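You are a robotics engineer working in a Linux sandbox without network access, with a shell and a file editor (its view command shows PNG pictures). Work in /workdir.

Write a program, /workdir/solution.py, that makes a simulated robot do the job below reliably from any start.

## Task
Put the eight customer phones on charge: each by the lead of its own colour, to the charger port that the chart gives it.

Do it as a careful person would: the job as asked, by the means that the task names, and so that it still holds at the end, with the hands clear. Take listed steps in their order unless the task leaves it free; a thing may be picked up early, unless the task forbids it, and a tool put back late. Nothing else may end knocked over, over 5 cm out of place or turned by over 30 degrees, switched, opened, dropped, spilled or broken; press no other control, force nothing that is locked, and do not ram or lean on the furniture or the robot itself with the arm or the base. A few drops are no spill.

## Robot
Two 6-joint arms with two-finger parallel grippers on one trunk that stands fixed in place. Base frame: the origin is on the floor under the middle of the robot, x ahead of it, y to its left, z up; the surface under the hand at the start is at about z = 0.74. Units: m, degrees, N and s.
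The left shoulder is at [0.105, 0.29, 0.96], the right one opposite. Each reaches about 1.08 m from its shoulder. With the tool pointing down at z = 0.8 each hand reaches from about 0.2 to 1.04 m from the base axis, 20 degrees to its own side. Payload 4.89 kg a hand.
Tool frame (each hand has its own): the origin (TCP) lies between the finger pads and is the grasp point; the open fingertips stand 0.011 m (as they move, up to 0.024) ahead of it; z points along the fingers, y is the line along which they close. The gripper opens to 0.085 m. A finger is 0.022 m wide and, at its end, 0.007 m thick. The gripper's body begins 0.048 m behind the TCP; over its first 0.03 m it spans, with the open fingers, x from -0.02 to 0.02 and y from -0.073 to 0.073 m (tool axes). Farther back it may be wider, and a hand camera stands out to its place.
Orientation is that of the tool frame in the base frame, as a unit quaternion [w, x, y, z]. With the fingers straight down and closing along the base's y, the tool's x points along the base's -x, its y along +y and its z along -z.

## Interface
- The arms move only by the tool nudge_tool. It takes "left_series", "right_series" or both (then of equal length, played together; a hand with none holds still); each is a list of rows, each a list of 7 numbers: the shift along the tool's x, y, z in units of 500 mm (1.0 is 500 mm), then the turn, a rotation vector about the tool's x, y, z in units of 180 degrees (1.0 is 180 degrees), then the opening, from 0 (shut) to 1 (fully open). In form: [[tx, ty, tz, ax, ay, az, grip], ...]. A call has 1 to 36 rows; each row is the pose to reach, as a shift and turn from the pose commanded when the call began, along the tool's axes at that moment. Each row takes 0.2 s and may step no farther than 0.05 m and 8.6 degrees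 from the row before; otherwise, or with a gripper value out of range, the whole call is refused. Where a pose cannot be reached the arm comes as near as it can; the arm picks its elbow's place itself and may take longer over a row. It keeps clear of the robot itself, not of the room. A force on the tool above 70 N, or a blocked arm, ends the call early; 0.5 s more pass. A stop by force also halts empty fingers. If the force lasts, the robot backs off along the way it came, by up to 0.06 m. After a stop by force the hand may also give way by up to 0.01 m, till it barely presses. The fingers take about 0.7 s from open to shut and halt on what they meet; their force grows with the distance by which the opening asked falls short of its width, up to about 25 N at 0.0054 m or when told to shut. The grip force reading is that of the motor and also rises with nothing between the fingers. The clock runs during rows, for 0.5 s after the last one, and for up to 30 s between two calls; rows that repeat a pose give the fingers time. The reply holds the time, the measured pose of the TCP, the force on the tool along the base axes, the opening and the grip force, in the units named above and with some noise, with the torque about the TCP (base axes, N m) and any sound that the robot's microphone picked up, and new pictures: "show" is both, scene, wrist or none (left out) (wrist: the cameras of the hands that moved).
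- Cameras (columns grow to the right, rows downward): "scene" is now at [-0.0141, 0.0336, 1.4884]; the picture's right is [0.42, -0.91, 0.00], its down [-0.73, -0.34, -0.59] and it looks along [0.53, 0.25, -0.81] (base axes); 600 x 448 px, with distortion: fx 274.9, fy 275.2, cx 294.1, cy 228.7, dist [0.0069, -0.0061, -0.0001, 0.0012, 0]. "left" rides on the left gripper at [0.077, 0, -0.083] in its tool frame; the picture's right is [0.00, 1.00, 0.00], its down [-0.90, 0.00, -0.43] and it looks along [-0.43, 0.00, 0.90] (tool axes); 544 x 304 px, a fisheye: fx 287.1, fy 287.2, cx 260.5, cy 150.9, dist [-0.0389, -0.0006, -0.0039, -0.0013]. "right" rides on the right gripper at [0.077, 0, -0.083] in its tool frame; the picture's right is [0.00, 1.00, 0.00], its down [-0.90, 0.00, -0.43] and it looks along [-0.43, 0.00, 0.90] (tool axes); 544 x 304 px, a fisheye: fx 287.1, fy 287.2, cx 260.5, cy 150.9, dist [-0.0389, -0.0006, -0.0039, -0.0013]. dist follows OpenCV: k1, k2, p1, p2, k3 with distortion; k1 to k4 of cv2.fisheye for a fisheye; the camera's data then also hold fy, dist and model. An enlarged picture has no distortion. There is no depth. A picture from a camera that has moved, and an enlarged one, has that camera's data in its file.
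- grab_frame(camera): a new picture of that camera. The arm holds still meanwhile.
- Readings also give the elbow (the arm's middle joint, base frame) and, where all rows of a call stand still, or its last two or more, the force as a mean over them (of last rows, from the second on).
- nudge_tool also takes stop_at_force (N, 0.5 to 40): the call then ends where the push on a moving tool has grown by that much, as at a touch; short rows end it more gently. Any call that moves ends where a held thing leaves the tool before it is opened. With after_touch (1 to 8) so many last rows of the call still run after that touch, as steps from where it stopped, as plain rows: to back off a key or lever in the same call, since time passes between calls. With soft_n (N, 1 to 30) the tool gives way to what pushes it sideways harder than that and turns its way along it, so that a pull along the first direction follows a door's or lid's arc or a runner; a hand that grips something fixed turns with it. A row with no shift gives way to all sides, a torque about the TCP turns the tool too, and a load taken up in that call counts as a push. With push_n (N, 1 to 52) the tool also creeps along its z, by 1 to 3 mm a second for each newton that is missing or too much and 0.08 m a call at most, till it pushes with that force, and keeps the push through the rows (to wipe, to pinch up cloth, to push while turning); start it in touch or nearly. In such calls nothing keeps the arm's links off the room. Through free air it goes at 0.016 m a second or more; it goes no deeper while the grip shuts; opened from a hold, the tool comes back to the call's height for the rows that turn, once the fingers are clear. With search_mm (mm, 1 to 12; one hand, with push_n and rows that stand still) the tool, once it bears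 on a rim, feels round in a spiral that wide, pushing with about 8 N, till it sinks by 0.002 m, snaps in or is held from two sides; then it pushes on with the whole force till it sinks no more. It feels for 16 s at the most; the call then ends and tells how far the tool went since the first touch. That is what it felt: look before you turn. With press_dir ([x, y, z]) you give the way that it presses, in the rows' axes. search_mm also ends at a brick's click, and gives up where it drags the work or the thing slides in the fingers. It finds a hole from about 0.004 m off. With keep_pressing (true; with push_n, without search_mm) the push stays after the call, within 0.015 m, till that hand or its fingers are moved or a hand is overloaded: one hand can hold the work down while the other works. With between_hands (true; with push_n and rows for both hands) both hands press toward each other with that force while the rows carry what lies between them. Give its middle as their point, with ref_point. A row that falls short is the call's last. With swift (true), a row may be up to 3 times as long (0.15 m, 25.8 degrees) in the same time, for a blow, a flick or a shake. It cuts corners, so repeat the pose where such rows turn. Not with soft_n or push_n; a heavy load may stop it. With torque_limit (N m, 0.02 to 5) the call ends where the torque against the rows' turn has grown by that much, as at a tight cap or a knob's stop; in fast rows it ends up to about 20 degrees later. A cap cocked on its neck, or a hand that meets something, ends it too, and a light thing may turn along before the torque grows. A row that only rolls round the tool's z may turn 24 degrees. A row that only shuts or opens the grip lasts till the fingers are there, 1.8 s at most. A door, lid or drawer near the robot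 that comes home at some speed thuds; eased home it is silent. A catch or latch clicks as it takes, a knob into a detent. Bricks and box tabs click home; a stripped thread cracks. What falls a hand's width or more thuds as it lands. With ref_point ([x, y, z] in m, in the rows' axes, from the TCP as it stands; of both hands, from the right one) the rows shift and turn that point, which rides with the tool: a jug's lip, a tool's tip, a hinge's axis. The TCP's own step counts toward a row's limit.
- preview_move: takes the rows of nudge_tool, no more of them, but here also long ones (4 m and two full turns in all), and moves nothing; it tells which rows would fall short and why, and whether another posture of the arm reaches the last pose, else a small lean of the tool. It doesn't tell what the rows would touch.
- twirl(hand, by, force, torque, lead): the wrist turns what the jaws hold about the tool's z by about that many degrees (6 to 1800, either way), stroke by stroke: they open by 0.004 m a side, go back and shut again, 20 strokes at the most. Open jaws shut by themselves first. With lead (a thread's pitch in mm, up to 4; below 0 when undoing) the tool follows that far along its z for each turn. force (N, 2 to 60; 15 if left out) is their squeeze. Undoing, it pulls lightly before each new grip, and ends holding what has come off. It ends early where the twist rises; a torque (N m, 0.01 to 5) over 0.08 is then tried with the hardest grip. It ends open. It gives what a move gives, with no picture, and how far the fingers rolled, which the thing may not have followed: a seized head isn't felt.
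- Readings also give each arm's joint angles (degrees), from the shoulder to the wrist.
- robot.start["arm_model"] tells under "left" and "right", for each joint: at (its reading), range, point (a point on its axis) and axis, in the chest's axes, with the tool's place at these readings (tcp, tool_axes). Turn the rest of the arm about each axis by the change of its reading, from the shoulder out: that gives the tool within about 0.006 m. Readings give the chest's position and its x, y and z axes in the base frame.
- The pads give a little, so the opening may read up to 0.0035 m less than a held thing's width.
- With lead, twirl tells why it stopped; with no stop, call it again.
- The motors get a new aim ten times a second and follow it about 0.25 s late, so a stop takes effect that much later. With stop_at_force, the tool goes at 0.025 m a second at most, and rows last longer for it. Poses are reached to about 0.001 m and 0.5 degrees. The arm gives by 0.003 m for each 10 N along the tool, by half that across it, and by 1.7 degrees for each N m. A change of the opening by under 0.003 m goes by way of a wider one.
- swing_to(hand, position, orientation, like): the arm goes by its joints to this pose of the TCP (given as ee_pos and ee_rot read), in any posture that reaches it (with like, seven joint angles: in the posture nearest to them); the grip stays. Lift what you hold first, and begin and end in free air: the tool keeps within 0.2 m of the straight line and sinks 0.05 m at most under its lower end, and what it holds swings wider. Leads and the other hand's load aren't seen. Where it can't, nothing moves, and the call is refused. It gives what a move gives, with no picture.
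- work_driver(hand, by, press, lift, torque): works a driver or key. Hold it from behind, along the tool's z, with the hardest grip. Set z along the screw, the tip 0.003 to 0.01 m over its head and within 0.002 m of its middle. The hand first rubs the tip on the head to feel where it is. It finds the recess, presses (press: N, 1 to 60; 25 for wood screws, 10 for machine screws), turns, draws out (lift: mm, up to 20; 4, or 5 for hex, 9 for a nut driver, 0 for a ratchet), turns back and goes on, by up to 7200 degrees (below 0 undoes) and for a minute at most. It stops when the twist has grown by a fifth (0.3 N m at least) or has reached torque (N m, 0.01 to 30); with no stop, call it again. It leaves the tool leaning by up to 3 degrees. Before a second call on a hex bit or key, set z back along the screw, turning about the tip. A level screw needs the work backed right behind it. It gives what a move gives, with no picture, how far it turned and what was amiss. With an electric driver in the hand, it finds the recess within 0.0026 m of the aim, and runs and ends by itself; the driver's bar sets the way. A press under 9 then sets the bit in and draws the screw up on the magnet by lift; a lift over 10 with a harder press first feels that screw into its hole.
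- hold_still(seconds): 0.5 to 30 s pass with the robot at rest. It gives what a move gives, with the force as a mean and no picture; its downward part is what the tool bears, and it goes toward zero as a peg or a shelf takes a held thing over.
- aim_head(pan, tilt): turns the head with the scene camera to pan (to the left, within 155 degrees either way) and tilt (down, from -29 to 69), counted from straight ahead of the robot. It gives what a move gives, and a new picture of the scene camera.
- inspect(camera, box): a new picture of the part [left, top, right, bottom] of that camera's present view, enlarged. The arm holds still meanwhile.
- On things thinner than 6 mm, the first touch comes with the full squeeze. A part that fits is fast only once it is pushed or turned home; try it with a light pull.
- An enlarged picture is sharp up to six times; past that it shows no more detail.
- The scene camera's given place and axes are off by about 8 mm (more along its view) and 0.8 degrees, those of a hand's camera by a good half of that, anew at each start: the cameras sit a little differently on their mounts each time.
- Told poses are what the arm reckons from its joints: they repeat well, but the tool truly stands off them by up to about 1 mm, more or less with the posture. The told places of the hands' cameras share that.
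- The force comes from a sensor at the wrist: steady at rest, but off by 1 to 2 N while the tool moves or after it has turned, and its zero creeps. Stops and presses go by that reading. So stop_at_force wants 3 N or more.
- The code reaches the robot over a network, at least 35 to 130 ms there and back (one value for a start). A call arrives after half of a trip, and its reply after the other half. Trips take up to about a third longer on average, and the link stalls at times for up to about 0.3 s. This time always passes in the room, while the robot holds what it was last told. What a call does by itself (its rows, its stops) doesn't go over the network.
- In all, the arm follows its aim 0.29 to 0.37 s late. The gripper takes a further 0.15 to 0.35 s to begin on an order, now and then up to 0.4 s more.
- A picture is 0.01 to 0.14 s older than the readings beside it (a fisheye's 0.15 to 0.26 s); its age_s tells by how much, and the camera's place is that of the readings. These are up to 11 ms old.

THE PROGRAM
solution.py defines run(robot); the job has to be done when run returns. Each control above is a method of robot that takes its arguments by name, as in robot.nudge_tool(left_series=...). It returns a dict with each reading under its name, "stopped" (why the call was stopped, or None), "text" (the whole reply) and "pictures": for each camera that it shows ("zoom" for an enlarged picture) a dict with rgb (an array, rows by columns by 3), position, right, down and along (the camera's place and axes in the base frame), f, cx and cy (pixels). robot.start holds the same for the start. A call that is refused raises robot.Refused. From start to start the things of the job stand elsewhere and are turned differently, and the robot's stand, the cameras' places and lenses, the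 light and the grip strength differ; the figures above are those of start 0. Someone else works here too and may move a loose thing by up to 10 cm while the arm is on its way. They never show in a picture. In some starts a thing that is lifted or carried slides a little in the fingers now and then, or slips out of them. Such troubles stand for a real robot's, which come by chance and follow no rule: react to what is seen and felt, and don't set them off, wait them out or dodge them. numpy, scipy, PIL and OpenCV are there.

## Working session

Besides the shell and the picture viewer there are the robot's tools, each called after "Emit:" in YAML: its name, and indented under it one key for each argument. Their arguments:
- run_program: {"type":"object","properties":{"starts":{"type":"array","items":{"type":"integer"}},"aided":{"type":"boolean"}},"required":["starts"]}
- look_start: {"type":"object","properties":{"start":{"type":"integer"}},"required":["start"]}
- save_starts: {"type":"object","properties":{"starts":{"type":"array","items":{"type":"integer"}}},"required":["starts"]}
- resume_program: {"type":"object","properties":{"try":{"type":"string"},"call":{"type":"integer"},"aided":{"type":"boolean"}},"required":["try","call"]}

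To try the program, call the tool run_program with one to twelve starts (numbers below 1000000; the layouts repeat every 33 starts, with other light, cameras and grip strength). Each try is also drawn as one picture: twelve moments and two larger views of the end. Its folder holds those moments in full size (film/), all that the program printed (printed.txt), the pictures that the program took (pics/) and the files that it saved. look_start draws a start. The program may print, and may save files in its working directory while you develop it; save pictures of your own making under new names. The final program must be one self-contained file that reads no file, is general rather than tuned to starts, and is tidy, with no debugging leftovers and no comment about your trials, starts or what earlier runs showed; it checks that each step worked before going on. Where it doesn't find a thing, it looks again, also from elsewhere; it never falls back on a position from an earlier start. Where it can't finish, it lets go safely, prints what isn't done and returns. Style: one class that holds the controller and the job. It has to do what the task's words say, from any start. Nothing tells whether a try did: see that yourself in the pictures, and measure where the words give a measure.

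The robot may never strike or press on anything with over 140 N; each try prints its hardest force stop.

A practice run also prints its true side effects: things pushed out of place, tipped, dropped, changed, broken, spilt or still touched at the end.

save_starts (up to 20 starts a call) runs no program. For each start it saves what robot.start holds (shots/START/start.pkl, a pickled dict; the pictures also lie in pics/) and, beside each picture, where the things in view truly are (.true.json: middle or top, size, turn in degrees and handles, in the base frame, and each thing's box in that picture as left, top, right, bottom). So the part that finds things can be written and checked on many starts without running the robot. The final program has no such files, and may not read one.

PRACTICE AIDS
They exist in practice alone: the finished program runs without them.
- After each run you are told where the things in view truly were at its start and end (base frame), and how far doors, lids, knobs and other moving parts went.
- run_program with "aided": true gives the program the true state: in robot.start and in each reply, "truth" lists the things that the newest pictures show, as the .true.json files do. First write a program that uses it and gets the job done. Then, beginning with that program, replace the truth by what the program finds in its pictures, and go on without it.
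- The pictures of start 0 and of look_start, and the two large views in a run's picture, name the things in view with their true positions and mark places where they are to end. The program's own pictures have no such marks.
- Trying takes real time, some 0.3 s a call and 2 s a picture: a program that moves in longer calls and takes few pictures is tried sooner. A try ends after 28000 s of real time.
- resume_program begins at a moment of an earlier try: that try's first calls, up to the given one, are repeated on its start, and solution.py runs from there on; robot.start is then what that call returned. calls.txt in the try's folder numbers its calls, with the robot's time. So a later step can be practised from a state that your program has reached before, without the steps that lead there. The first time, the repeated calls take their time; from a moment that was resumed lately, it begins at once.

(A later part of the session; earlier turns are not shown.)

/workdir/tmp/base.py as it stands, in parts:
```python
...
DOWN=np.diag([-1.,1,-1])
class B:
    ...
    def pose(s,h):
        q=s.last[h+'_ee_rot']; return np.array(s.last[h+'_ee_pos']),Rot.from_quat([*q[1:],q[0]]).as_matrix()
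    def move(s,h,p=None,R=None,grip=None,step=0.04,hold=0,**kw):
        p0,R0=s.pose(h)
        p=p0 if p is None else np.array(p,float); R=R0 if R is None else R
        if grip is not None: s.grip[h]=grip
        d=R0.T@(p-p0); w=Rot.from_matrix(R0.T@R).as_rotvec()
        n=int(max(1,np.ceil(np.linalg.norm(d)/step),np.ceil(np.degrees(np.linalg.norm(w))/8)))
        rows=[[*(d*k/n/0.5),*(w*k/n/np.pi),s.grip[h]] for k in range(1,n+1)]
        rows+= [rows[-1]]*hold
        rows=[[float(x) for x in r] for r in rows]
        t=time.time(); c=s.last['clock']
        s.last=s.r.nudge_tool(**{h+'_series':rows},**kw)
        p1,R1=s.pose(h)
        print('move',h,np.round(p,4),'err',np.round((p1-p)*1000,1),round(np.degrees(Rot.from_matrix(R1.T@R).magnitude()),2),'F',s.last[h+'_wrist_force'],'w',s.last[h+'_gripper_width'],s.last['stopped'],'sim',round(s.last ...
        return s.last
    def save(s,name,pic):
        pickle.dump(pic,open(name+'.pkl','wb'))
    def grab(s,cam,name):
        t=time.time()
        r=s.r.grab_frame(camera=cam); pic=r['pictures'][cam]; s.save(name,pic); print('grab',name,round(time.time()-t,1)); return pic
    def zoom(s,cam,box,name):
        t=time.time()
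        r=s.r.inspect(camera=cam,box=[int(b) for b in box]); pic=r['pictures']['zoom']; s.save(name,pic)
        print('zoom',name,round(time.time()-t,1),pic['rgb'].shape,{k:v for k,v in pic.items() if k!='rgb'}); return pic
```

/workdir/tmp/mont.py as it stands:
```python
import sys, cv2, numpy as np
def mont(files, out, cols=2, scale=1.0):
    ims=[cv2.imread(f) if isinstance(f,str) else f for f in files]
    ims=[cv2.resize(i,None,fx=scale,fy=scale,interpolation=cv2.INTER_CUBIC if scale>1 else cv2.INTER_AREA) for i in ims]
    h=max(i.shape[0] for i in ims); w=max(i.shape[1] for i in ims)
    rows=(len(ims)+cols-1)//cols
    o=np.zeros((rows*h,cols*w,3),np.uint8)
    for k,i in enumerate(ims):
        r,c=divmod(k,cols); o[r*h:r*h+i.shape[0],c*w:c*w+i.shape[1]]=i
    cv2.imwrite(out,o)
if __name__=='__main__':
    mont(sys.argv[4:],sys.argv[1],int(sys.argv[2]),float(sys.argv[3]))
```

Emit:
run_program:
  starts: [0]

```text
start 0: the program ran to its end; ended at 14 s after 22 calls; force stops 0; side effects: none; picture: runs/003_start0/film.png
truly, at the start (base frame, m): red lead middle [0.725, 0.514, 0.743]; red charger plug middle [0.746, 0.415, 0.745], turned 23.0 degrees; red phone plug middle [0.781, 0.431, 0.744], turned 79.0 degrees; blue lead middle [0.771, 0.449, 0.745]; blue charger plug middle [0.736, 0.356, 0.744], turned -10.0 degrees; blue phone plug middle [0.774, 0.35, 0.744], turned 58.0 degrees; yellow lead middle [0.659, 0.485, 0.743]; yellow charger plug middle [0.588, 0.413, 0.744], turned -34.0 degrees; yellow phone plug middle [0.619, 0.39, 0.745], turned -33.0 degrees; green lead middle [0.327, 0.477, 0.742]; green charger plug middle [0.364, 0.383, 0.744], turned 33.0 degrees; green phone plug middle [0.396, 0.404, 0.744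], turned 126.0 degrees; white lead middle [0.385, -0.08, 0.742]; white charger plug middle [0.36, 0.018, 0.744], turned 3.0 degrees; white phone plug middle [0.398, 0.02, 0.744], turned 85.0 degrees; orange lead middle [0.51, -0.064, 0.742]
truly, at the end (base frame, m): red lead middle [0.725, 0.514, 0.743]; red charger plug middle [0.746, 0.415, 0.745], turned 23.0 degrees; red phone plug middle [0.781, 0.431, 0.744], turned 79.0 degrees; blue lead middle [0.771, 0.449, 0.745]; blue charger plug middle [0.736, 0.356, 0.744], turned -10.0 degrees; blue phone plug middle [0.774, 0.35, 0.744], turned 58.0 degrees; yellow lead middle [0.659, 0.485, 0.743]; yellow charger plug middle [0.588, 0.413, 0.744], turned -34.0 degrees; yellow phone plug middle [0.619, 0.39, 0.745], turned -33.0 degrees; green lead middle [0.327, 0.477, 0.742]; green charger plug middle [0.364, 0.383, 0.744], turned 33.0 degrees; green phone plug middle [0.396, 0.404, 0.744], turned 126.0 degrees; white lead middle [0.385, -0.08, 0.742]; white charger plug middle [0.36, 0.018, 0.744], turned 3.0 degrees; white phone plug middle [0.398, 0.02, 0.744], turned 85.0 degrees; orange lead middle [0.51, -0.064, 0.742]
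212}
zoom z3 1.6 (544, 544, 3) {'position': array([0.5232, 0.2007, 1.0633]), 'right': array([-0.0016,  1.    ,  0.0014]), 'down': array([9.039e-01, 9.000e-04, 4.279e-01]), 'along': array([ 0.4279,  0.002 , -0.9039]), 'f': 126.9, 'cx': 271.8, 'cy': 271.8, 'age_s': 0.192}
move right [0.7  0.2  0.95] err [0.2 0.7 1.2] 0.11 F [0.1, -0.2, 0.0] w 0.0851 None sim 2.9 real 2.0 [35.5, 70.6, 0.0, 5.7, 76.4, 89.9, 35.5]
grab r1 2.3
zoom z4 1.6 (544, 544, 3) {'position': array([0.6238, 0.2009, 1.0347]), 'right': array([-0.0014,  1.    ,  0.0016]), 'down': array([9.036e-01, 5.000e-04, 4.285e-01]), 'along': array([ 0.4285,  0.002 , -0.9036]), 'f': 534.8, 'cx': 544.8, 'cy': 513.2, 'age_s': 0.2}
zoom z5 1.5 (544, 544, 3) {'position': array([0.6238, 0.2009, 1.0347]), 'right': array([-0.0013,  1.    ,  0.0015]), 'down': array([9.036e-01, 5.000e-04, 4.284e-01]), 'along': array([ 0.4284,  0.0019, -0.9036]), 'f': 537.3, 'cx': 0.8, 'cy': 513.7, 'age_s': 0.203}
move right [0.55 0.2  0.85] err [ 0.2 -0.4 -0.1] 0.11 F [-0.2, -0.1, 0.4] w 0.0851 None sim 2.3 real 2.0 [41.9, 48.3, 0.0, 64.3, 112.6, 90.0, 41.9]
grab r2 1.6
zoom z6 1.4 (544, 544, 3) {'position': array([0.4742, 0.2001, 0.9333]), 'right': array([-1.3e-03,  1.0e+00,  8.0e-04]), 'down': array([9.037e-01, 9.000e-04, 4.282e-01]), 'along': array([ 0.4282,  0.0013, -0.9037]), 'f': 727.1, 'cx': 273.4, 'cy': 313.2, 'age_s': 0.194}
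move right [0.4 0.  0.8] err [-0.3  0.4 -1. ] 0.34 F [0.0, -0.3, 0.5] w 0.0851 None sim 2.5 real 2.3 [36.9, 24.8, 0.0, 116.3, 141.1, 90.3, 36.8]
grab r3 1.6
zoom z7 1.3 (544, 544, 3) {'position': array([0.3232, 0.0012, 0.8822]), 'right': array([-0.002 ,  1.    , -0.0032]), 'down': array([0.9014, 0.0033, 0.433 ]), 'along': array([ 0.433 , -0.0021, -0.9014]), 'f': 708.2, 'cx': 155.4, 'cy': 314.3, 'age_s': 0.206}
move right [ 0.4 -0.2  1. ] err [-0.5 -0.5 -0.6] 0.26 F [0.2, -0.1, 0.1] w 0.0851 None sim 2.8 real 2.4 [13.5, -11.8, 0.0, 121.9, 110.1, 89.8, 13.4]
grab s0 2.1
zoom z8 1.3 (447, 600, 3) {'position': array([-0.0141,  0.0326,  1.4884]), 'right': array([ 4.233e-01, -9.060e-01, -6.000e-04]), 'down': array([-0.7327, -0.3419, -0.5885]), 'along': array([ 0.5329,  0.2495, -0.8085]), 'f': 821.0, 'cx': 15.0, 'cy': 561.8, 'age_s': 0.041}
zoom z9 1.6 (447, 600, 3) {'position': array([-0.0141,  0.0326,  1.4884]), 'right': array([ 4.233e-01, -9.060e-01, -6.000e-04]), 'down': array([-0.7327, -0.3419, -0.5885]), 'along': array([ 0.5329,  0.2495, -0.8085]), 'f': 634.0, 'cx': 263.9, 'cy': 227.2, 'age_s': 0.044}
```

```bash
cd /workdir; ls runs/003_start0 runs/003_start0/pics; head -c 3500 runs/003_start0/printed.txt; cat runs/003_start0/calls.txt | head; cat > tmp/pm.py <<'E'
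import sys,pickle,cv2
sys.path.insert(0,'/workdir/tmp')
from mont import mont
d=sys.argv[4]
mont([pickle.load(open(f'{d}/{n}.pkl','rb'))['rgb'][...,::-1].copy() for n in sys.argv[5:]],sys.argv[1],int(sys.argv[2]),float(sys.argv[3]))
E
python3 tmp/pm.py tmp/a.png 3 1 runs/003_start0 z0 z1 z2 z4 z5 z6 z7 z8 z9
```

```text
runs/003_start0:
calls.txt
film
film.png
pics
printed.txt
r0.pkl
r1.pkl
r2.pkl
r3.pkl
s0.pkl
solution.py
z0.pkl
z1.pkl
z2.pkl
z3.pkl
z4.pkl
z5.pkl
z6.pkl
z7.pkl
z8.pkl
z9.pkl

runs/003_start0/pics:
000_left.json
000_left.png
000_right.json
000_right.png
000_scene.json
000_scene.png
003_right.json
003_right.png
004_right.json
004_right.png
005_zoom.json
005_zoom.png
006_zoom.json
006_zoom.png
007_zoom.json
007_zoom.png
008_zoom.json
008_zoom.png
011_right.json
011_right.png
012_zoom.json
012_zoom.png
013_zoom.json
013_zoom.png
015_right.json
015_right.png
016_zoom.json
016_zoom.png
018_right.json
018_right.png
019_zoom.json
019_zoom.png
022_scene.json
022_scene.png
023_zoom.json
023_zoom.png
024_zoom.json
024_zoom.png
move left [0.4 0.5 1.1] err [ -0.1 -13.9   0.1] 0.53 F [0.0, -0.2, -0.3] w 0.0851 stopped in row 3 (left hand): the arm was blocked (forearm on something outside); the commanded pose is now the measured one sim 1.4 real 1.4 [-34.3, -24.1, 0.0, 114.9, 90.8, 89.6, -34.4]
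move right [0.6  0.2  0.98] err [-0.6  0.5 -0.6] 0.16 F [0.0, -0.1, 0.1] w 0.0851 None sim 2.1 real 2.0 [39.6, 48.9, 0.0, 43.7, 92.5, 89.9, 39.6]
clock: 3.5
left_ee_pos: [0.399, 0.4863, 1.1001]
left_ee_rot: [0.001, 0.0, 1.0, -0.003]
left_wrist_force: [0.1, 0.0, 0.2]
left_mean force: [0.14, 0.07, -0.02]
left_wrist_torque: [0.01, 0.02, 0.02]
left_gripper_width: 0.0851
left_grip_force: 0.1
left_joint angles: [-34.3, -24.1, 0.0, 115.0, 90.8, 89.6, -34.4]
left_elbow: [-0.08, 0.3159, 1.3479]
right_ee_pos: [0.5994, 0.2005, 0.9794]
right_ee_rot: [-0.001, -0.001, 1.0, 0.0]
right_wrist_force: [0.0, -0.1, 0.1]
right_mean force: [0.02, 0.62, 0.24]
right_wrist_torque: [0.03, -0.01, -0.02]
right_gripper_width: 0.0851
right_grip_force: 0.1
right_joint angles: [39.6, 48.9, 0.0, 43.7, 92.5, 89.9, 39.6]
right_elbow: [0.3021, -0.2098, 1.239]
right joints allow a turn about the tool's z of: [130.0, -210.0]
the left forearm leant on something, up to 22 N
chest position: [0.0002, -0.0008, 0.9599]
chest axes: [[1.0, 0.0, -0.0001], [0.0, 1.0, 0.0008], [0.0001, -0.0008, 1.0]]
head pan, tilt: [25.0, 54.0]
stops so far: 1
grab r0 2.0
taken dict_keys(['stopped', 'text', 'taken', 'pictures'])
zoom z0 1.8 (544, 544, 3) {'position': array([0.5232, 0.2007, 1.0632]), 'right': array([-0.0017,  1.    ,  0.0014]), 'down': array([0.9039, 0.001 , 0.4278]), 'along': array([ 0.4278,  0.0019, -0.9039]), 'f': 659.7, 'cx': 273.4, 'cy': 521.9, 'age_s': 0.216}
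zoom z1 1.4 (544, 544, 3) {'position': array([0.5232, 0.2007, 1.0632]), 'right': array([-0.0016,  1.    ,  0.0014]), 'down': array([9.039e-01, 9.000e-04, 4.278e-01]), 'along': array([ 0.4278,  0.0019, -0.9039]), 'f': 1581.5, 'cx': 275.2, 'cy': 897.2, 'age_s': 0.219}
zoom z2 1.6 (544, 544, 3) {'position': array([0.5232, 0.2007, 1.0633]), 'right': array([-0.0016,  1.    ,  0.0014]), 'down': array([9.039e-01, 9.000e-04, 4.279e-01]), 'along': array([ 0.4279,  0.002 , -0.9039]), 'f': 1698.7, 'cx': 274.6, 'cy': 308.1, 'age_s': 0.212}
zoom z3 1.6 (544, 544, 3) {'position': array([0.5232, 0.2007, 1.0633]), 'right': array([-0.0016,  1.    ,  0.0014]), 'down': array([9.039e-01, 9.000e-04, 4.279e-01]), 'along': array([ 0.4279,  0.002 , -0.9039]), 'f': 126.9, 'cx': 271.8, 'cy': 271.8, 'age_s': 0.192}
move right [0.7  0.2  0.95] err [0.2 0.7 1.2] 0.11 F [0.1, -0.2, 0.0] w 0.0851 None sim 2.9 real 2.0 [35.5, 70.6, 0.0, 5.7, 76.4, 89.9, 35.5]
grab r1 2.3
zoom z4 1.6 (544, 544, 3) {'position': array([0.6238, 0.2009, 1.0347]), 'right': array([-0.0014,  1.    ,  0.0016]), 'down': array([9.036e-01, 5.000e-04, 4.285e-01]), 'along': array([ 0.4285,  0.002 , -0.9036]), 'f': 534.8, 'cx': 544.8, 'cy': 513.2, 'age_s': 0.2}
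zoom z5 1.5 (544, 544, 3) {'position': array([0.6238, 0.2009, 1.0347]), 'right': array([-0.0013,  1.    ,  0.0015]), 'down': array([9.036e-01, 5.000e-04, 4.284e-01]), 'along': array([ 0.4284,  0.0019, -0.9036]), 'f': 537.3, 'cx': 0.8, 'cy': 513.7, 'age_s': 0.203}
move right [0.55 0.2  0.85] err [ 0.2 -0.4 -0.1] 0.11 F [-0.2, -0.1, 0.4] w 0.0851 None sim 2.3 real 2.0 [41.9, 48.3, 0.0, 64.3, 112.6, 90.0, 41.9]
grab r2 1.6
zoom z6 1.4 (544, 544, 3) {'position': array([0.4742, 0.2001, 0.9333]), 'right': array([-1.3e-03,  1.0e+00,  8.0e-04]), 'down': array([9.037e-01, 9.1 1.4 s nudge_tool
2 3.5 s nudge_tool
3 3.5 s grab_frame
4 3.6 s grab_frame
5 3.7 s inspect
6 3.7 s inspect
7 3.8 s inspect
8 3.9 s inspect
9 6.4 s nudge_tool
10 6.4 s grab_frame
```

View /workdir/tmp/a.png

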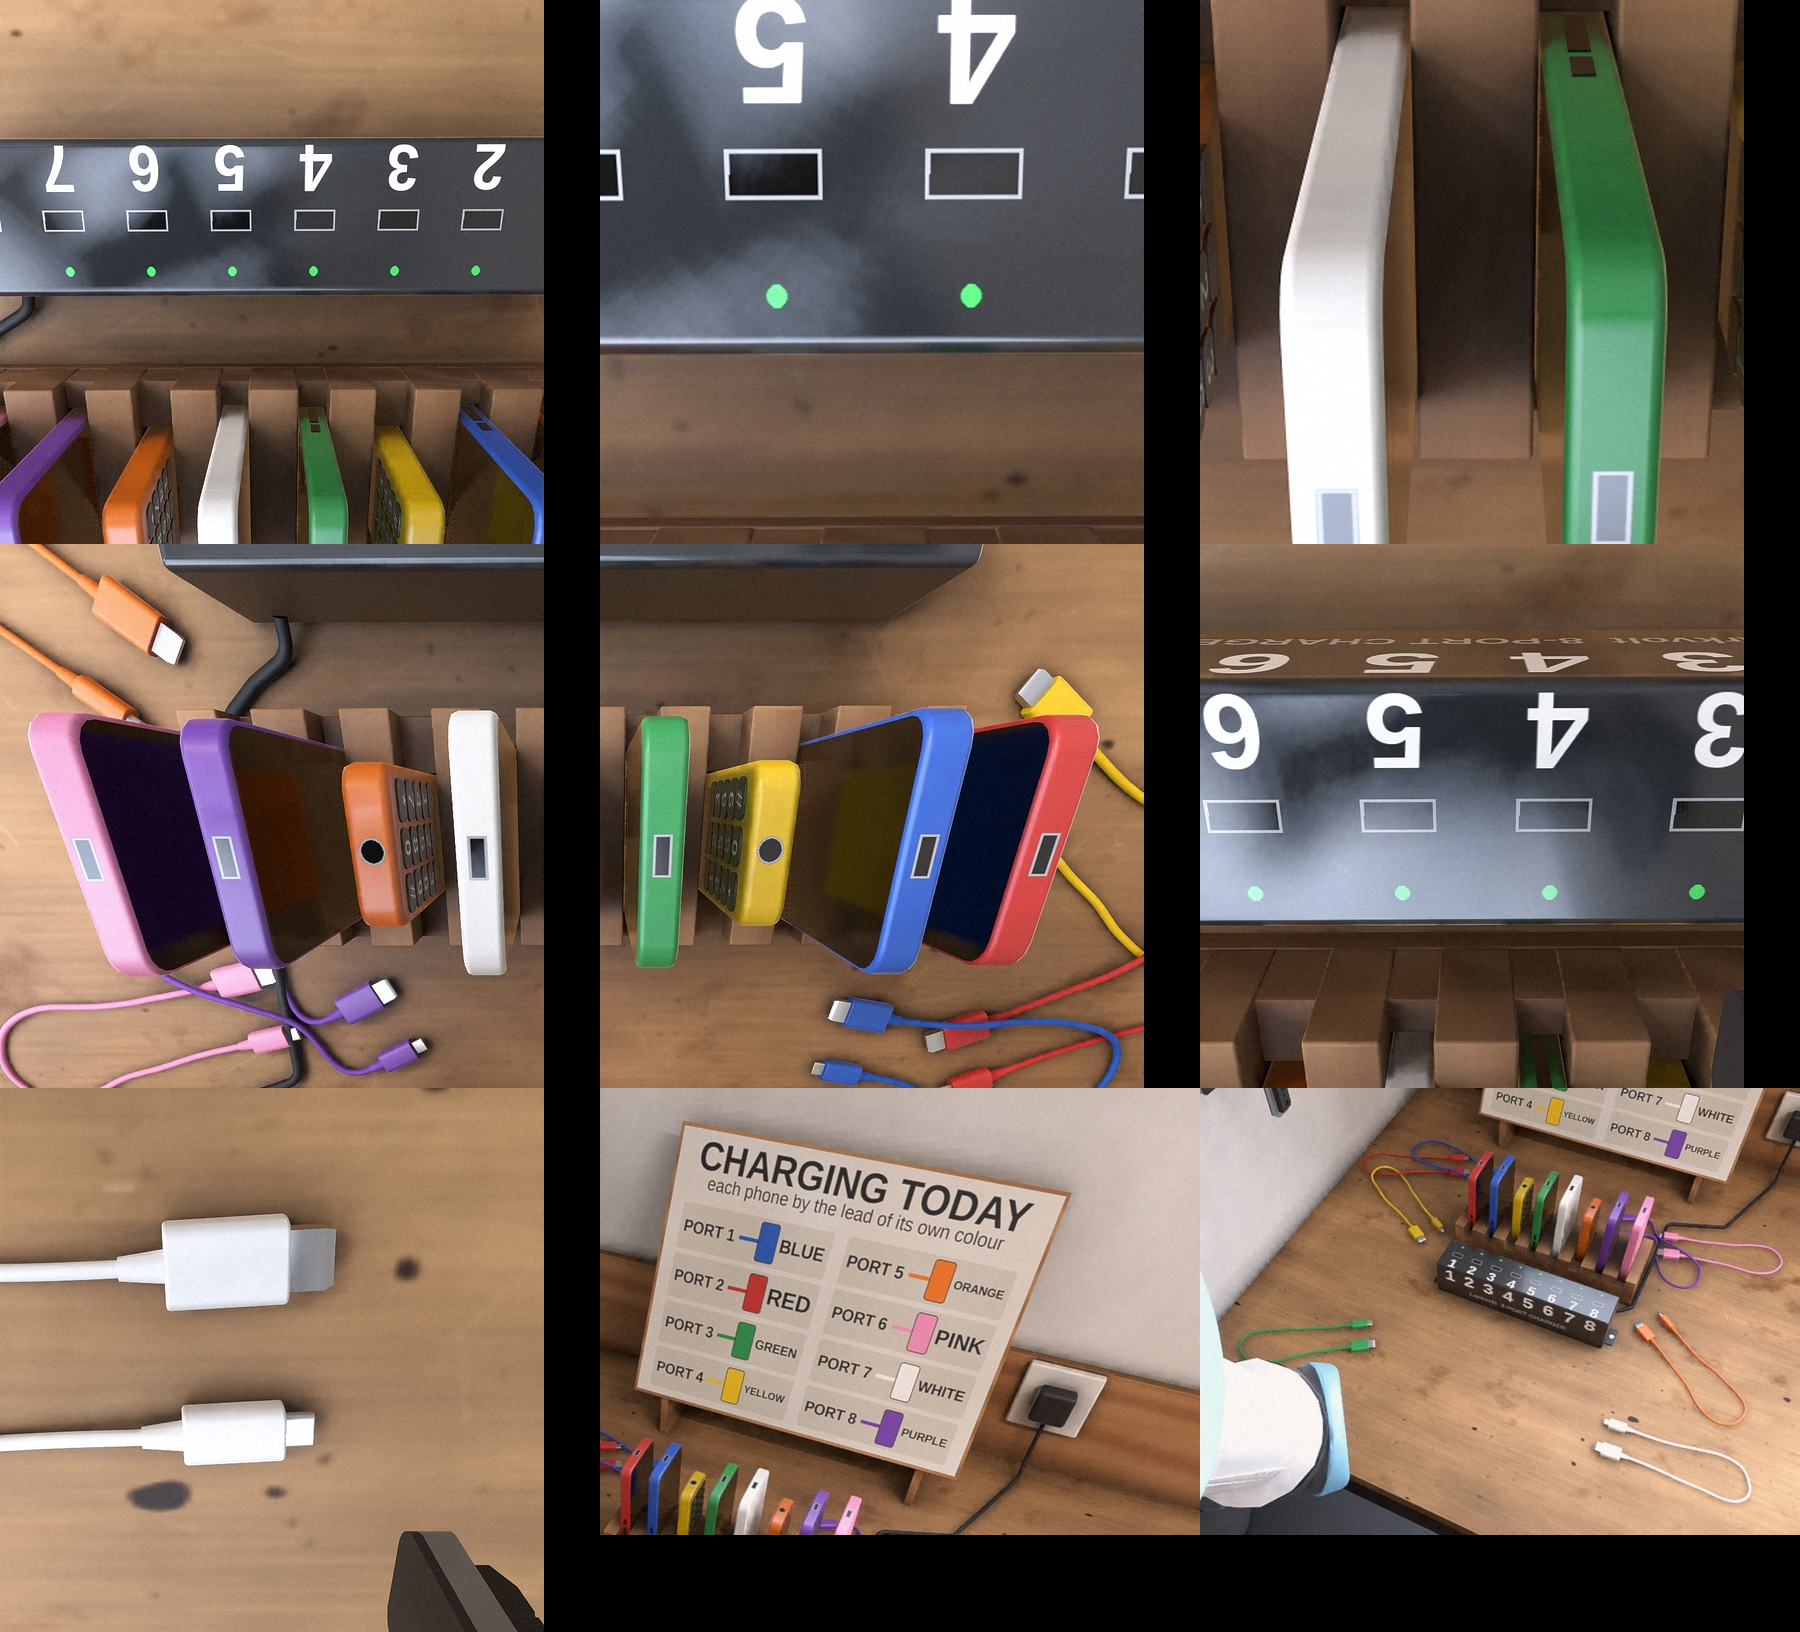

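```bash
cd /workdir; cat tmp/base.py > solution.py; cat >> solution.py <<'E'
def run(robot):
    b=B(robot)
    p,_=b.pose('left')
    b.move('left',[min(p[0],0.42),min(p[1],0.42),1.36])
    b.move('right',[0.42,-0.42,1.25],DOWN,hold=2)
    r=robot.aim_head(pan=15,tilt=48)
    pic=r['pictures']['scene']; b.save('s0',pic)
    f=pic['f']; cx=pic['cx']; cy=pic['cy']
    for i,(u,v) in enumerate([(-0.3,-0.22),(0.3,-0.22),(-0.3,0.22),(0.3,0.22)]):
        b.zoom('scene',[cx+f*(u-0.32),cy+f*(v-0.24),cx+f*(u+0.32),cy+f*(v+0.24)],f'z{i}')
E
sed -i "s/^        print('zoom'.*/        return pic/; s/^        print('move'/        if s.last['stopped']: print('move'/; s/print('grab',name,round(time.time()-t,1)); //" solution.py
```

```text
(no output)
```

Emit:
run_program:
  starts: [0,1,2,3,4,5,6,7,8,9,10,11]

```text
start 0: the program ran to its end; ended at 7 s after 7 calls; force stops 0; side effects: none; picture: runs/004_start0/film.png
truly, at the start (base frame, m): red lead middle [0.725, 0.514, 0.743]; red charger plug middle [0.746, 0.415, 0.745], turned 23.0 degrees; red phone plug middle [0.781, 0.431, 0.744], turned 79.0 degrees; blue lead middle [0.771, 0.449, 0.745]; blue charger plug middle [0.736, 0.356, 0.744], turned -10.0 degrees; blue phone plug middle [0.774, 0.35, 0.744], turned 58.0 degrees; yellow lead middle [0.659, 0.485, 0.743]; yellow charger plug middle [0.588, 0.413, 0.744], turned -34.0 degrees; yellow phone plug middle [0.619, 0.39, 0.745], turned -33.0 degrees; green lead middle [0.327, 0.477, 0.742]; green charger plug middle [0.364, 0.383, 0.744], turned 33.0 degrees; green phone plug middle [0.396, 0.404, 0.744], turned 126.0 degrees; white lead middle [0.385, -0.08, 0.742]; white charger plug middle [0.36, 0.018, 0.744], turned 3.0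 degrees; white phone plug middle [0.398, 0.02, 0.744], turned 85.0 degrees; orange lead middle [0.51, -0.064, 0.742]
truly, at the end (base frame, m): red lead middle [0.725, 0.514, 0.743]; red charger plug middle [0.746, 0.415, 0.745], turned 23.0 degrees; red phone plug middle [0.781, 0.431, 0.744], turned 79.0 degrees; blue lead middle [0.771, 0.449, 0.745]; blue charger plug middle [0.736, 0.356, 0.744], turned -10.0 degrees; blue phone plug middle [0.774, 0.35, 0.744], turned 58.0 degrees; yellow lead middle [0.659, 0.485, 0.743]; yellow charger plug middle [0.588, 0.413, 0.744], turned -34.0 degrees; yellow phone plug middle [0.619, 0.39, 0.745], turned -33.0 degrees; green lead middle [0.327, 0.477, 0.742]; green charger plug middle [0.364, 0.383, 0.744], turned 33.0 degrees; green phone plug middle [0.396, 0.404, 0.744], turned 126.0 degrees; white lead middle [0.385, -0.08, 0.742]; white charger plug middle [0.36, 0.018, 0.744], turned 3.0 degrees; white phone plug middle [0.398, 0.02, 0.744], turned 85.0 degrees; orange lead middle [0.51, -0.064, 0.742]

start 1: the program ran to its end; ended at 8 s after 7 calls; force stops 0; side effects: none; picture: runs/004_start1/film.png
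truly, at the start (base frame, m): red lead middle [0.861, 0.414, 0.742]; blue lead middle [0.814, 0.544, 0.742]; blue charger plug middle [0.775, 0.45, 0.744], turned -12.0 degrees; blue phone plug middle [0.812, 0.443, 0.744], turned 141.0 degrees; yellow lead middle [0.66, 0.552, 0.742]; yellow charger plug middle [0.683, 0.453, 0.744], turned 24.0 degrees; yellow phone plug middle [0.718, 0.468, 0.745], turned -18.0 degrees; green lead middle [0.531, 0.452, 0.742]; green charger plug middle [0.554, 0.354, 0.744], turned 24.0 degrees; green phone plug middle [0.588, 0.369, 0.744], turned 117.0 degrees; white lead middle [0.522, 0.094, 0.742]; white charger plug middle [0.557, 0.188, 0.744], turned -31.0 degrees; white phone plug middle [0.589, 0.169, 0.744], turned 50.0 degrees; orange lead middle [0.658, -0.074, 0.742]; orange charger plug middle [0.64, 0.025, 0.744], turned -1.0 degrees; orange phone plug middle [0.678, 0.026, 0.745], turned -19.0 degrees
truly, at the end (base frame, m): red lead middle [0.861, 0.414, 0.742]; blue lead middle [0.814, 0.544, 0.742]; blue charger plug middle [0.775, 0.45, 0.744], turned -12.0 degrees; blue phone plug middle [0.812, 0.443, 0.744], turned 141.0 degrees; yellow lead middle [0.66, 0.552, 0.742]; yellow charger plug middle [0.683, 0.453, 0.744], turned 24.0 degrees; yellow phone plug middle [0.718, 0.468, 0.745], turned -18.0 degrees; green lead middle [0.531, 0.452, 0.742]; green charger plug middle [0.554, 0.354, 0.744], turned 24.0 degrees; green phone plug middle [0.588, 0.369, 0.744], turned 117.0 degrees; white lead middle [0.522, 0.094, 0.742]; white charger plug middle [0.557, 0.188, 0.744], turned -31.0 degrees; white phone plug middle [0.589, 0.169, 0.744], turned 50.0 degrees; orange lead middle [0.658, -0.074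, 0.742]; orange charger plug middle [0.64, 0.025, 0.744], turned -1.0 degrees; orange phone plug middle [0.678, 0.026, 0.745], turned -19.0 degrees

start 2: the program ran to its end; ended at 7 s after 7 calls; force stops 0; side effects: none; picture: runs/004_start2/film.png
truly, at the start (base frame, m): red lead middle [0.862, 0.517, 0.744]; red charger plug middle [0.856, 0.417, 0.745], turned 7.0 degrees; red phone plug middle [0.894, 0.422, 0.744], turned 33.0 degrees; blue lead middle [0.813, 0.479, 0.742]; blue charger plug middle [0.747, 0.402, 0.744], turned -30.0 degrees; blue phone plug middle [0.78, 0.384, 0.744], turned 74.0 degrees; yellow lead middle [0.632, 0.483, 0.742]; yellow charger plug middle [0.622, 0.382, 0.744], turned 6.0 degrees; yellow phone plug middle [0.66, 0.384, 0.745], turned -37.0 degrees; green lead middle [0.479, 0.368, 0.742]; green charger plug middle [0.444, 0.273, 0.744], turned -9.0 degrees; green phone plug middle [0.482, 0.267, 0.744], turned 84.0 degrees; white lead middle [0.483, 0.023, 0.742]; white charger plug middle [0.512, 0.12, 0.744], turned -28.0 degrees; white phone plug middle [0.546, 0.102, 0.744], turned 54.0 degrees; orange lead middle [0.658, -0.081, 0.742]
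truly, at the end (base frame, m): red lead middle [0.862, 0.517, 0.744]; red charger plug middle [0.856, 0.417, 0.745], turned 7.0 degrees; red phone plug middle [0.894, 0.422, 0.744], turned 33.0 degrees; blue lead middle [0.813, 0.479, 0.742]; blue charger plug middle [0.747, 0.402, 0.744], turned -30.0 degrees; blue phone plug middle [0.78, 0.384, 0.744], turned 74.0 degrees; yellow lead middle [0.632, 0.483, 0.742]; yellow charger plug middle [0.622, 0.382, 0.744], turned 6.0 degrees; yellow phone plug middle [0.66, 0.384, 0.745], turned -37.0 degrees; green lead middle [0.479, 0.368, 0.742]; green charger plug middle [0.444, 0.273, 0.744], turned -9.0 degrees; green phone plug middle [0.482, 0.267, 0.744], turned 84.0 degrees; white lead middle [0.483, 0.023, 0.742]; white charger plug middle [0.512, 0.12, 0.744], turned -28.0 degrees; white phone plug middle [0.546, 0.102, 0.744], turned 54.0 degrees; orange lead middle [0.658, -0.081, 0.742]

start 3: the program ran to its end; ended at 7 s after 7 calls; force stops 0; side effects: none; picture: runs/004_start3/film.png
truly, at the start (base frame, m): red lead middle [0.889, 0.466, 0.743]; red charger plug middle [0.861, 0.369, 0.744], turned -5.0 degrees; red phone plug middle [0.899, 0.365, 0.744], turned 130.0 degrees; blue lead middle [0.858, 0.509, 0.743]; blue charger plug middle [0.784, 0.438, 0.744], turned -37.0 degrees; blue phone plug middle [0.814, 0.421, 0.745], turned -127.0 degrees; yellow lead middle [0.767, 0.494, 0.742]; yellow charger plug middle [0.694, 0.424, 0.744], turned -36.0 degrees; yellow phone plug middle [0.724, 0.401, 0.745], turned -128.0 degrees; green lead middle [0.577, 0.373, 0.742]; green charger plug middle [0.545, 0.277, 0.744], turned -7.0 degrees; green phone plug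 middle [0.583, 0.272, 0.744], turned 86.0 degrees; white lead middle [0.587, -0.078, 0.742]; white charger plug middle [0.518, -0.005, 0.744], turned 32.0 degrees; white phone plug middle [0.55, 0.015, 0.744], turned 114.0 degrees; orange lead middle [0.763, -0.057, 0.742]
truly, at the end (base frame, m): red lead middle [0.889, 0.466, 0.743]; red charger plug middle [0.861, 0.369, 0.744], turned -5.0 degrees; red phone plug middle [0.899, 0.365, 0.744], turned 130.0 degrees; blue lead middle [0.858, 0.509, 0.743]; blue charger plug middle [0.784, 0.438, 0.744], turned -37.0 degrees; blue phone plug middle [0.814, 0.421, 0.745], turned -127.0 degrees; yellow lead middle [0.767, 0.494, 0.742]; yellow charger plug middle [0.694, 0.424, 0.744], turned -36.0 degrees; yellow phone plug middle [0.724, 0.401, 0.745], turned -128.0 degrees; green lead middle [0.577, 0.373, 0.742]; green charger plug middle [0.545, 0.277, 0.744], turned -7.0 degrees; green phone plug middle [0.583, 0.272, 0.744], turned 86.0 degrees; white lead middle [0.587, -0.078, 0.742]; white charger plug middle [0.518, -0.005, 0.744], turned 32.0 degrees; white phone plug middle [0.55, 0.015, 0.744], turned 114.0 degrees; orange lead middle [0.763, -0.057, 0.742]

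start 4: the program ran to its end; ended at 8 s after 7 calls; force stops 0; side effects: none; picture: runs/004_start4/film.png
truly, at the start (base frame, m): red lead middle [0.713, 0.609, 0.742]; red charger plug middle [0.72, 0.508, 0.744], turned 15.0 degrees; red phone plug middle [0.756, 0.518, 0.744], turned 111.0 degrees; blue lead middle [0.681, 0.52, 0.742]; blue phone plug middle [0.747, 0.441, 0.744], turned 149.0 degrees; yellow lead middle [0.574, 0.641, 0.742]; yellow charger plug middle [0.54, 0.563, 0.744], turned -29.0 degrees; yellow phone plug middle [0.573, 0.544, 0.745], turned -48.0 degrees; green lead middle [0.454, 0.627, 0.742]; green charger plug middle [0.423, 0.53, 0.744], turned -7.0 degrees; green phone plug middle [0.461, 0.526, 0.744], turned 86.0 degrees; white lead middle [0.441, -0.025, 0.742]; white charger plug middle [0.46, 0.074, 0.744], turned -22.0 degrees; white phone plug middle [0.495, 0.06, 0.744], turned 25.0 degrees; orange lead middle [0.504, 0.119, 0.742]; orange charger plug middle [0.434, 0.194, 0.744], turned 20.0 degrees
truly, at the end (base frame, m): red lead middle [0.713, 0.609, 0.742]; red charger plug middle [0.72, 0.508, 0.744], turned 15.0 degrees; red phone plug middle [0.756, 0.518, 0.744], turned 111.0 degrees; blue lead middle [0.681, 0.52, 0.742]; blue phone plug middle [0.747, 0.441, 0.744], turned 149.0 degrees; yellow lead middle [0.574, 0.641, 0.742]; yellow charger plug middle [0.54, 0.563, 0.744], turned -29.0 degrees; yellow phone plug middle [0.573, 0.544, 0.745], turned -48.0 degrees; green lead middle [0.454, 0.627, 0.742]; green charger plug middle [0.423, 0.53, 0.744], turned -7.0 degrees; green phone plug middle [0.461, 0.526, 0.744], turned 86.0 degrees; white lead middle [0.441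, -0.025, 0.742]; white charger plug middle [0.46, 0.074, 0.744], turned -22.0 degrees; white phone plug middle [0.495, 0.06, 0.744], turned 25.0 degrees; orange lead middle [0.504, 0.119, 0.742]; orange charger plug middle [0.434, 0.194, 0.744], turned 20.0 degrees

start 5: the program ran to its end; ended at 7 s after 7 calls; force stops 0; side effects: none; picture: runs/004_start5/film.png
truly, at the start (base frame, m): red lead middle [0.738, 0.623, 0.744]; red charger plug middle [0.748, 0.521, 0.744], turned 16.0 degrees; red phone plug middle [0.783, 0.535, 0.744], turned 22.0 degrees; blue lead middle [0.689, 0.626, 0.742]; blue charger plug middle [0.648, 0.534, 0.744], turned -14.0 degrees; blue phone plug middle [0.683, 0.525, 0.744], turned 66.0 degrees; yellow lead middle [0.591, 0.589, 0.742]; yellow charger plug middle [0.568, 0.491, 0.744], turned -2.0 degrees; yellow phone plug middle [0.606, 0.488, 0.745], turned -45.0 degrees; green lead middle [0.373, 0.573, 0.742]; green charger plug middle [0.397, 0.475, 0.744], turned 25.0 degrees; green phone plug middle [0.432, 0.491, 0.744], turned 118.0 degrees; white lead middle [0.483, 0.069, 0.742]; white charger plug middle [0.443, 0.162, 0.744], turned 12.0 degrees; white phone plug middle [0.48, 0.17, 0.744], turned 94.0 degrees; orange lead middle [0.585, -0.024, 0.742]
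truly, at the end (base frame, m): red lead middle [0.738, 0.623, 0.744]; red charger plug middle [0.748, 0.521, 0.744], turned 16.0 degrees; red phone plug middle [0.783, 0.535, 0.744], turned 22.0 degrees; blue lead middle [0.689, 0.626, 0.742]; blue charger plug middle [0.648, 0.534, 0.744], turned -14.0 degrees; blue phone plug middle [0.683, 0.525, 0.744], turned 66.0 degrees; yellow lead middle [0.591, 0.589, 0.742]; yellow charger plug middle [0.568, 0.491, 0.744], turned -2.0 degrees; yellow phone plug middle [0.606, 0.488, 0.745], turned -45.0 degrees; green lead middle [0.373, 0.573, 0.742]; green charger plug middle [0.397, 0.475, 0.744], turned 25.0 degrees; green phone plug middle [0.432, 0.491, 0.744], turned 118.0 degrees; white lead middle [0.483, 0.069, 0.742]; white charger plug middle [0.443, 0.162, 0.744], turned 12.0 degrees; white phone plug middle [0.48, 0.17, 0.744], turned 94.0 degrees; orange lead middle [0.585, -0.024, 0.742]

start 6: the program ran to its end; ended at 9 s after 7 calls; force stops 0; side effects: none; picture: runs/004_start6/film.png
truly, at the start (base frame, m): red lead middle [0.84, 0.556, 0.743]; red charger plug middle [0.869, 0.464, 0.745], turned 31.0 degrees; red phone plug middle [0.905, 0.474, 0.744], turned 131.0 degrees; blue lead middle [0.863, 0.452, 0.742]; blue charger plug middle [0.851, 0.352, 0.744], turned 4.0 degrees; blue phone plug middle [0.889, 0.355, 0.744], turned 90.0 degrees; yellow lead middle [0.752, 0.52, 0.742]; yellow charger plug middle [0.757, 0.419, 0.744], turned 14.0 degrees; yellow phone plug middle [0.794, 0.426, 0.745], turned -29.0 degrees; green lead middle [0.484, 0.493, 0.742]; green charger plug middle [0.5, 0.393, 0.744], turned 20.0 degrees; green phone plug middle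 [0.535, 0.406, 0.744], turned 113.0 degrees; white lead middle [0.56, -0.016, 0.742]; white charger plug middle [0.497, 0.063, 0.744], turned 28.0 degrees; white phone plug middle [0.53, 0.08, 0.744], turned 110.0 degrees; orange lead middle [0.672, -0.077, 0.742]
truly, at the end (base frame, m): red lead middle [0.84, 0.556, 0.743]; red charger plug middle [0.869, 0.464, 0.745], turned 31.0 degrees; red phone plug middle [0.905, 0.474, 0.744], turned 131.0 degrees; blue lead middle [0.863, 0.452, 0.742]; blue charger plug middle [0.851, 0.352, 0.744], turned 4.0 degrees; blue phone plug middle [0.889, 0.355, 0.744], turned 90.0 degrees; yellow lead middle [0.752, 0.52, 0.742]; yellow charger plug middle [0.757, 0.419, 0.744], turned 14.0 degrees; yellow phone plug middle [0.794, 0.426, 0.745], turned -29.0 degrees; green lead middle [0.484, 0.493, 0.742]; green charger plug middle [0.5, 0.393, 0.744], turned 20.0 degrees; green phone plug middle [0.535, 0.406, 0.744], turned 113.0 degrees; white lead middle [0.56, -0.016, 0.742]; white charger plug middle [0.497, 0.063, 0.744], turned 28.0 degrees; white phone plug middle [0.53, 0.08, 0.744], turned 110.0 degrees; orange lead middle [0.672, -0.077, 0.742]

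start 7: the program ran to its end; ended at 8 s after 7 calls; force stops 0; side effects: none; picture: runs/004_start7/film.png
truly, at the start (base frame, m): red lead middle [0.931, 0.501, 0.742]; red charger plug middle [0.867, 0.426, 0.744], turned -35.0 degrees; red phone plug middle [0.899, 0.404, 0.744], turned 63.0 degrees; blue lead middle [0.78, 0.582, 0.742]; blue charger plug middle [0.789, 0.482, 0.744], turned 16.0 degrees; blue phone plug middle [0.826, 0.492, 0.744], turned 104.0 degrees; yellow lead middle [0.579, 0.526, 0.742]; yellow charger plug middle [0.545, 0.431, 0.744], turned -9.0 degrees; yellow phone plug middle [0.582, 0.424, 0.745], turned -51.0 degrees; green lead middle [0.447, 0.461, 0.742]; green charger plug middle [0.463, 0.362, 0.744], turned 20.0 degrees; green phone plug middle [0.498, 0.375, 0.744], turned 113.0 degrees; white lead middle [0.556, 0.071, 0.742]; white charger plug middle [0.54, 0.171, 0.744], turned -1.0 degrees; white phone plug middle [0.578, 0.17, 0.744], turned 80.0 degrees; orange lead middle [0.654, -0.028, 0.742]
truly, at the end (base frame, m): red lead middle [0.931, 0.501, 0.742]; red charger plug middle [0.867, 0.426, 0.744], turned -35.0 degrees; red phone plug middle [0.899, 0.404, 0.744], turned 63.0 degrees; blue lead middle [0.78, 0.582, 0.742]; blue charger plug middle [0.789, 0.482, 0.744], turned 16.0 degrees; blue phone plug middle [0.826, 0.492, 0.744], turned 104.0 degrees; yellow lead middle [0.579, 0.526, 0.742]; yellow charger plug middle [0.545, 0.431, 0.744], turned -9.0 degrees; yellow phone plug middle [0.582, 0.424, 0.745], turned -51.0 degrees; green lead middle [0.447, 0.461, 0.742]; green charger plug middle [0.463, 0.362, 0.744], turned 20.0 degrees; green phone plug middle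 [0.498, 0.375, 0.744], turned 113.0 degrees; white lead middle [0.556, 0.071, 0.742]; white charger plug middle [0.54, 0.171, 0.744], turned -1.0 degrees; white phone plug middle [0.578, 0.17, 0.744], turned 80.0 degrees; orange lead middle [0.654, -0.028, 0.742]

start 8: the program ran to its end; ended at 8 s after 7 calls; force stops 0; side effects: none; picture: runs/004_start8/film.png
truly, at the start (base frame, m): red lead middle [0.897, 0.594, 0.742]; red charger plug middle [0.895, 0.493, 0.744], turned 9.0 degrees; red phone plug middle [0.932, 0.499, 0.744], turned 101.0 degrees; blue lead middle [0.837, 0.484, 0.742]; blue phone plug middle [0.9, 0.408, 0.744], turned 127.0 degrees; yellow lead middle [0.758, 0.61, 0.742]; yellow charger plug middle [0.702, 0.526, 0.744], turned -23.0 degrees; yellow phone plug middle [0.736, 0.51, 0.745], turned -65.0 degrees; green lead middle [0.574, 0.535, 0.742]; green charger plug middle [0.553, 0.436, 0.744], turned -1.0 degrees; green phone plug middle [0.591, 0.436, 0.744], turned 92.0 degrees; white lead middle [0.572, 0.116, 0.742]; white charger plug middle [0.549, 0.214, 0.744], turned 3.0 degrees; white phone plug middle [0.586, 0.216, 0.744], turned 85.0 degrees; orange lead middle [0.722, 0.018, 0.743]; orange charger plug middle [0.709, 0.117, 0.744], turned -2.0 degrees
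truly, at the end (base frame, m): red lead middle [0.897, 0.594, 0.742]; red charger plug middle [0.895, 0.493, 0.744], turned 9.0 degrees; red phone plug middle [0.932, 0.499, 0.744], turned 101.0 degrees; blue lead middle [0.837, 0.484, 0.742]; blue phone plug middle [0.9, 0.408, 0.744], turned 127.0 degrees; yellow lead middle [0.758, 0.61, 0.742]; yellow charger plug middle [0.702, 0.526, 0.744], turned -23.0 degrees; yellow phone plug middle [0.736, 0.51, 0.745], turned -65.0 degrees; green lead middle [0.574, 0.535, 0.742]; green charger plug middle [0.553, 0.436, 0.744], turned -1.0 degrees; green phone plug middle [0.591, 0.436, 0.744], turned 92.0 degrees; white lead middle [0.572, 0.116, 0.742]; white charger plug middle [0.549, 0.214, 0.744], turned 3.0 degrees; white phone plug middle [0.586, 0.216, 0.744], turned 85.0 degrees; orange lead middle [0.722, 0.018, 0.743]; orange charger plug middle [0.709, 0.117, 0.744], turned -2.0 degrees

start 9: the program ran to its end; ended at 7 s after 7 calls; force stops 0; side effects: none; picture: runs/004_start9/film.png
truly, at the start (base frame, m): red lead middle [0.766, 0.581, 0.742]; red charger plug middle [0.781, 0.484, 0.744], turned 20.0 degrees; red phone plug middle [0.806, 0.487, 0.744], turned 110.0 degrees; blue lead middle [0.693, 0.535, 0.742]; blue charger plug middle [0.687, 0.436, 0.744], turned 5.0 degrees; blue phone plug middle [0.722, 0.437, 0.744], turned 133.0 degrees; yellow lead middle [0.613, 0.583, 0.742]; yellow charger plug middle [0.586, 0.485, 0.744], turned 5.0 degrees; yellow phone plug middle [0.624, 0.487, 0.745], turned -169.0 degrees; green lead middle [0.442, 0.526, 0.742]; green charger plug middle [0.406, 0.432, 0.744], turned -10.0 degrees; green phone plug middle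 [0.443, 0.426, 0.744], turned 83.0 degrees; white lead middle [0.433, 0.101, 0.742]; white charger plug middle [0.474, 0.193, 0.744], turned -35.0 degrees; white phone plug middle [0.505, 0.171, 0.744], turned 47.0 degrees; orange lead middle [0.556, -0.012, 0.742]
truly, at the end (base frame, m): red lead middle [0.766, 0.581, 0.742]; red charger plug middle [0.781, 0.484, 0.744], turned 20.0 degrees; red phone plug middle [0.806, 0.487, 0.744], turned 110.0 degrees; blue lead middle [0.693, 0.535, 0.742]; blue charger plug middle [0.687, 0.436, 0.744], turned 5.0 degrees; blue phone plug middle [0.722, 0.437, 0.744], turned 133.0 degrees; yellow lead middle [0.613, 0.583, 0.742]; yellow charger plug middle [0.586, 0.485, 0.744], turned 5.0 degrees; yellow phone plug middle [0.624, 0.487, 0.745], turned -169.0 degrees; green lead middle [0.442, 0.526, 0.742]; green charger plug middle [0.406, 0.432, 0.744], turned -10.0 degrees; green phone plug middle [0.443, 0.426, 0.744], turned 83.0 degrees; white lead middle [0.433, 0.101, 0.742]; white charger plug middle [0.474, 0.193, 0.744], turned -35.0 degrees; white phone plug middle [0.505, 0.171, 0.744], turned 47.0 degrees; orange lead middle [0.556, -0.012, 0.742]

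start 10: the program ran to its end; ended at 8 s after 7 calls; force stops 0; side effects: none; picture: runs/004_start10/film.png
truly, at the start (base frame, m): red lead middle [0.795, 0.527, 0.742]; red charger plug middle [0.779, 0.427, 0.744], turned 2.0 degrees; red phone plug middle [0.817, 0.429, 0.744], turned 94.0 degrees; blue lead middle [0.652, 0.572, 0.742]; blue charger plug middle [0.632, 0.473, 0.744], turned -1.0 degrees; blue phone plug middle [0.67, 0.473, 0.744], turned 87.0 degrees; yellow lead middle [0.502, 0.581, 0.742]; yellow charger plug middle [0.511, 0.48, 0.744], turned 16.0 degrees; yellow phone plug middle [0.547, 0.489, 0.745], turned -26.0 degrees; green lead middle [0.431, 0.45, 0.742]; green charger plug middle [0.36, 0.379, 0.744], turned -34.0 degrees; green phone plug middle [0.391, 0.358, 0.744], turned 59.0 degrees; white lead middle [0.469, 0.039, 0.742]; white charger plug middle [0.425, 0.13, 0.744], turned 15.0 degrees; white phone plug middle [0.462, 0.139, 0.744], turned 96.0 degrees; orange lead middle [0.588, 0.001, 0.742]
truly, at the end (base frame, m): red lead middle [0.795, 0.527, 0.742]; red charger plug middle [0.779, 0.427, 0.744], turned 2.0 degrees; red phone plug middle [0.817, 0.429, 0.744], turned 94.0 degrees; blue lead middle [0.652, 0.572, 0.742]; blue charger plug middle [0.632, 0.473, 0.744], turned -1.0 degrees; blue phone plug middle [0.67, 0.473, 0.744], turned 87.0 degrees; yellow lead middle [0.502, 0.581, 0.742]; yellow charger plug middle [0.511, 0.48, 0.744], turned 16.0 degrees; yellow phone plug middle [0.547, 0.489, 0.745], turned -26.0 degrees; green lead middle [0.431, 0.45, 0.742]; green charger plug middle [0.36, 0.379, 0.744], turned -34.0 degrees; green phone plug middle [0.391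, 0.358, 0.744], turned 59.0 degrees; white lead middle [0.469, 0.039, 0.742]; white charger plug middle [0.425, 0.13, 0.744], turned 15.0 degrees; white phone plug middle [0.462, 0.139, 0.744], turned 96.0 degrees; orange lead middle [0.588, 0.001, 0.742]

start 11: the program ran to its end; ended at 7 s after 7 calls; force stops 0; side effects: none; picture: runs/004_start11/film.png
truly, at the start (base frame, m): red lead middle [0.817, 0.384, 0.742]; blue lead middle [0.733, 0.521, 0.742]; blue charger plug middle [0.699, 0.426, 0.744], turned -9.0 degrees; blue phone plug middle [0.736, 0.42, 0.744], turned 79.0 degrees; yellow lead middle [0.638, 0.482, 0.742]; yellow charger plug middle [0.604, 0.387, 0.744], turned -9.0 degrees; yellow phone plug middle [0.641, 0.38, 0.745], turned -51.0 degrees; green lead middle [0.545, 0.542, 0.742]; green charger plug middle [0.541, 0.446, 0.744], turned 19.0 degrees; green phone plug middle [0.577, 0.459, 0.744], turned 169.0 degrees; white lead middle [0.466, -0.066, 0.742]; white charger plug middle [0.512, 0.023, 0.744], turned -38.0 degrees; white phone plug middle [0.542, -0.001, 0.744], turned 43.0 degrees; orange lead middle [0.657, -0.086, 0.742]; orange charger plug middle [0.633, 0.012, 0.744], turned 3.0 degrees; orange phone plug middle [0.671, 0.015, 0.745], turned -15.0 degrees
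truly, at the end (base frame, m): red lead middle [0.817, 0.384, 0.742]; blue lead middle [0.733, 0.521, 0.742]; blue charger plug middle [0.699, 0.426, 0.744], turned -9.0 degrees; blue phone plug middle [0.736, 0.42, 0.744], turned 79.0 degrees; yellow lead middle [0.638, 0.482, 0.742]; yellow charger plug middle [0.604, 0.387, 0.744], turned -9.0 degrees; yellow phone plug middle [0.641, 0.38, 0.745], turned -51.0 degrees; green lead middle [0.545, 0.542, 0.742]; green charger plug middle [0.541, 0.446, 0.744], turned 19.0 degrees; green phone plug middle [0.577, 0.459, 0.744], turned 169.0 degrees; white lead middle [0.466, -0.066, 0.742]; white charger plug middle [0.512, 0.023, 0.744], turned -38.0 degrees; white phone plug middle [0.542, -0.001, 0.744], turned 43.0 degrees; orange lead middle [0.657, -0.086, 0.742]; orange charger plug middle [0.633, 0.012, 0.744], turned 3.0 degrees; orange phone plug middle [0.671, 0.015, 0.745], turned -15.0 degrees
```

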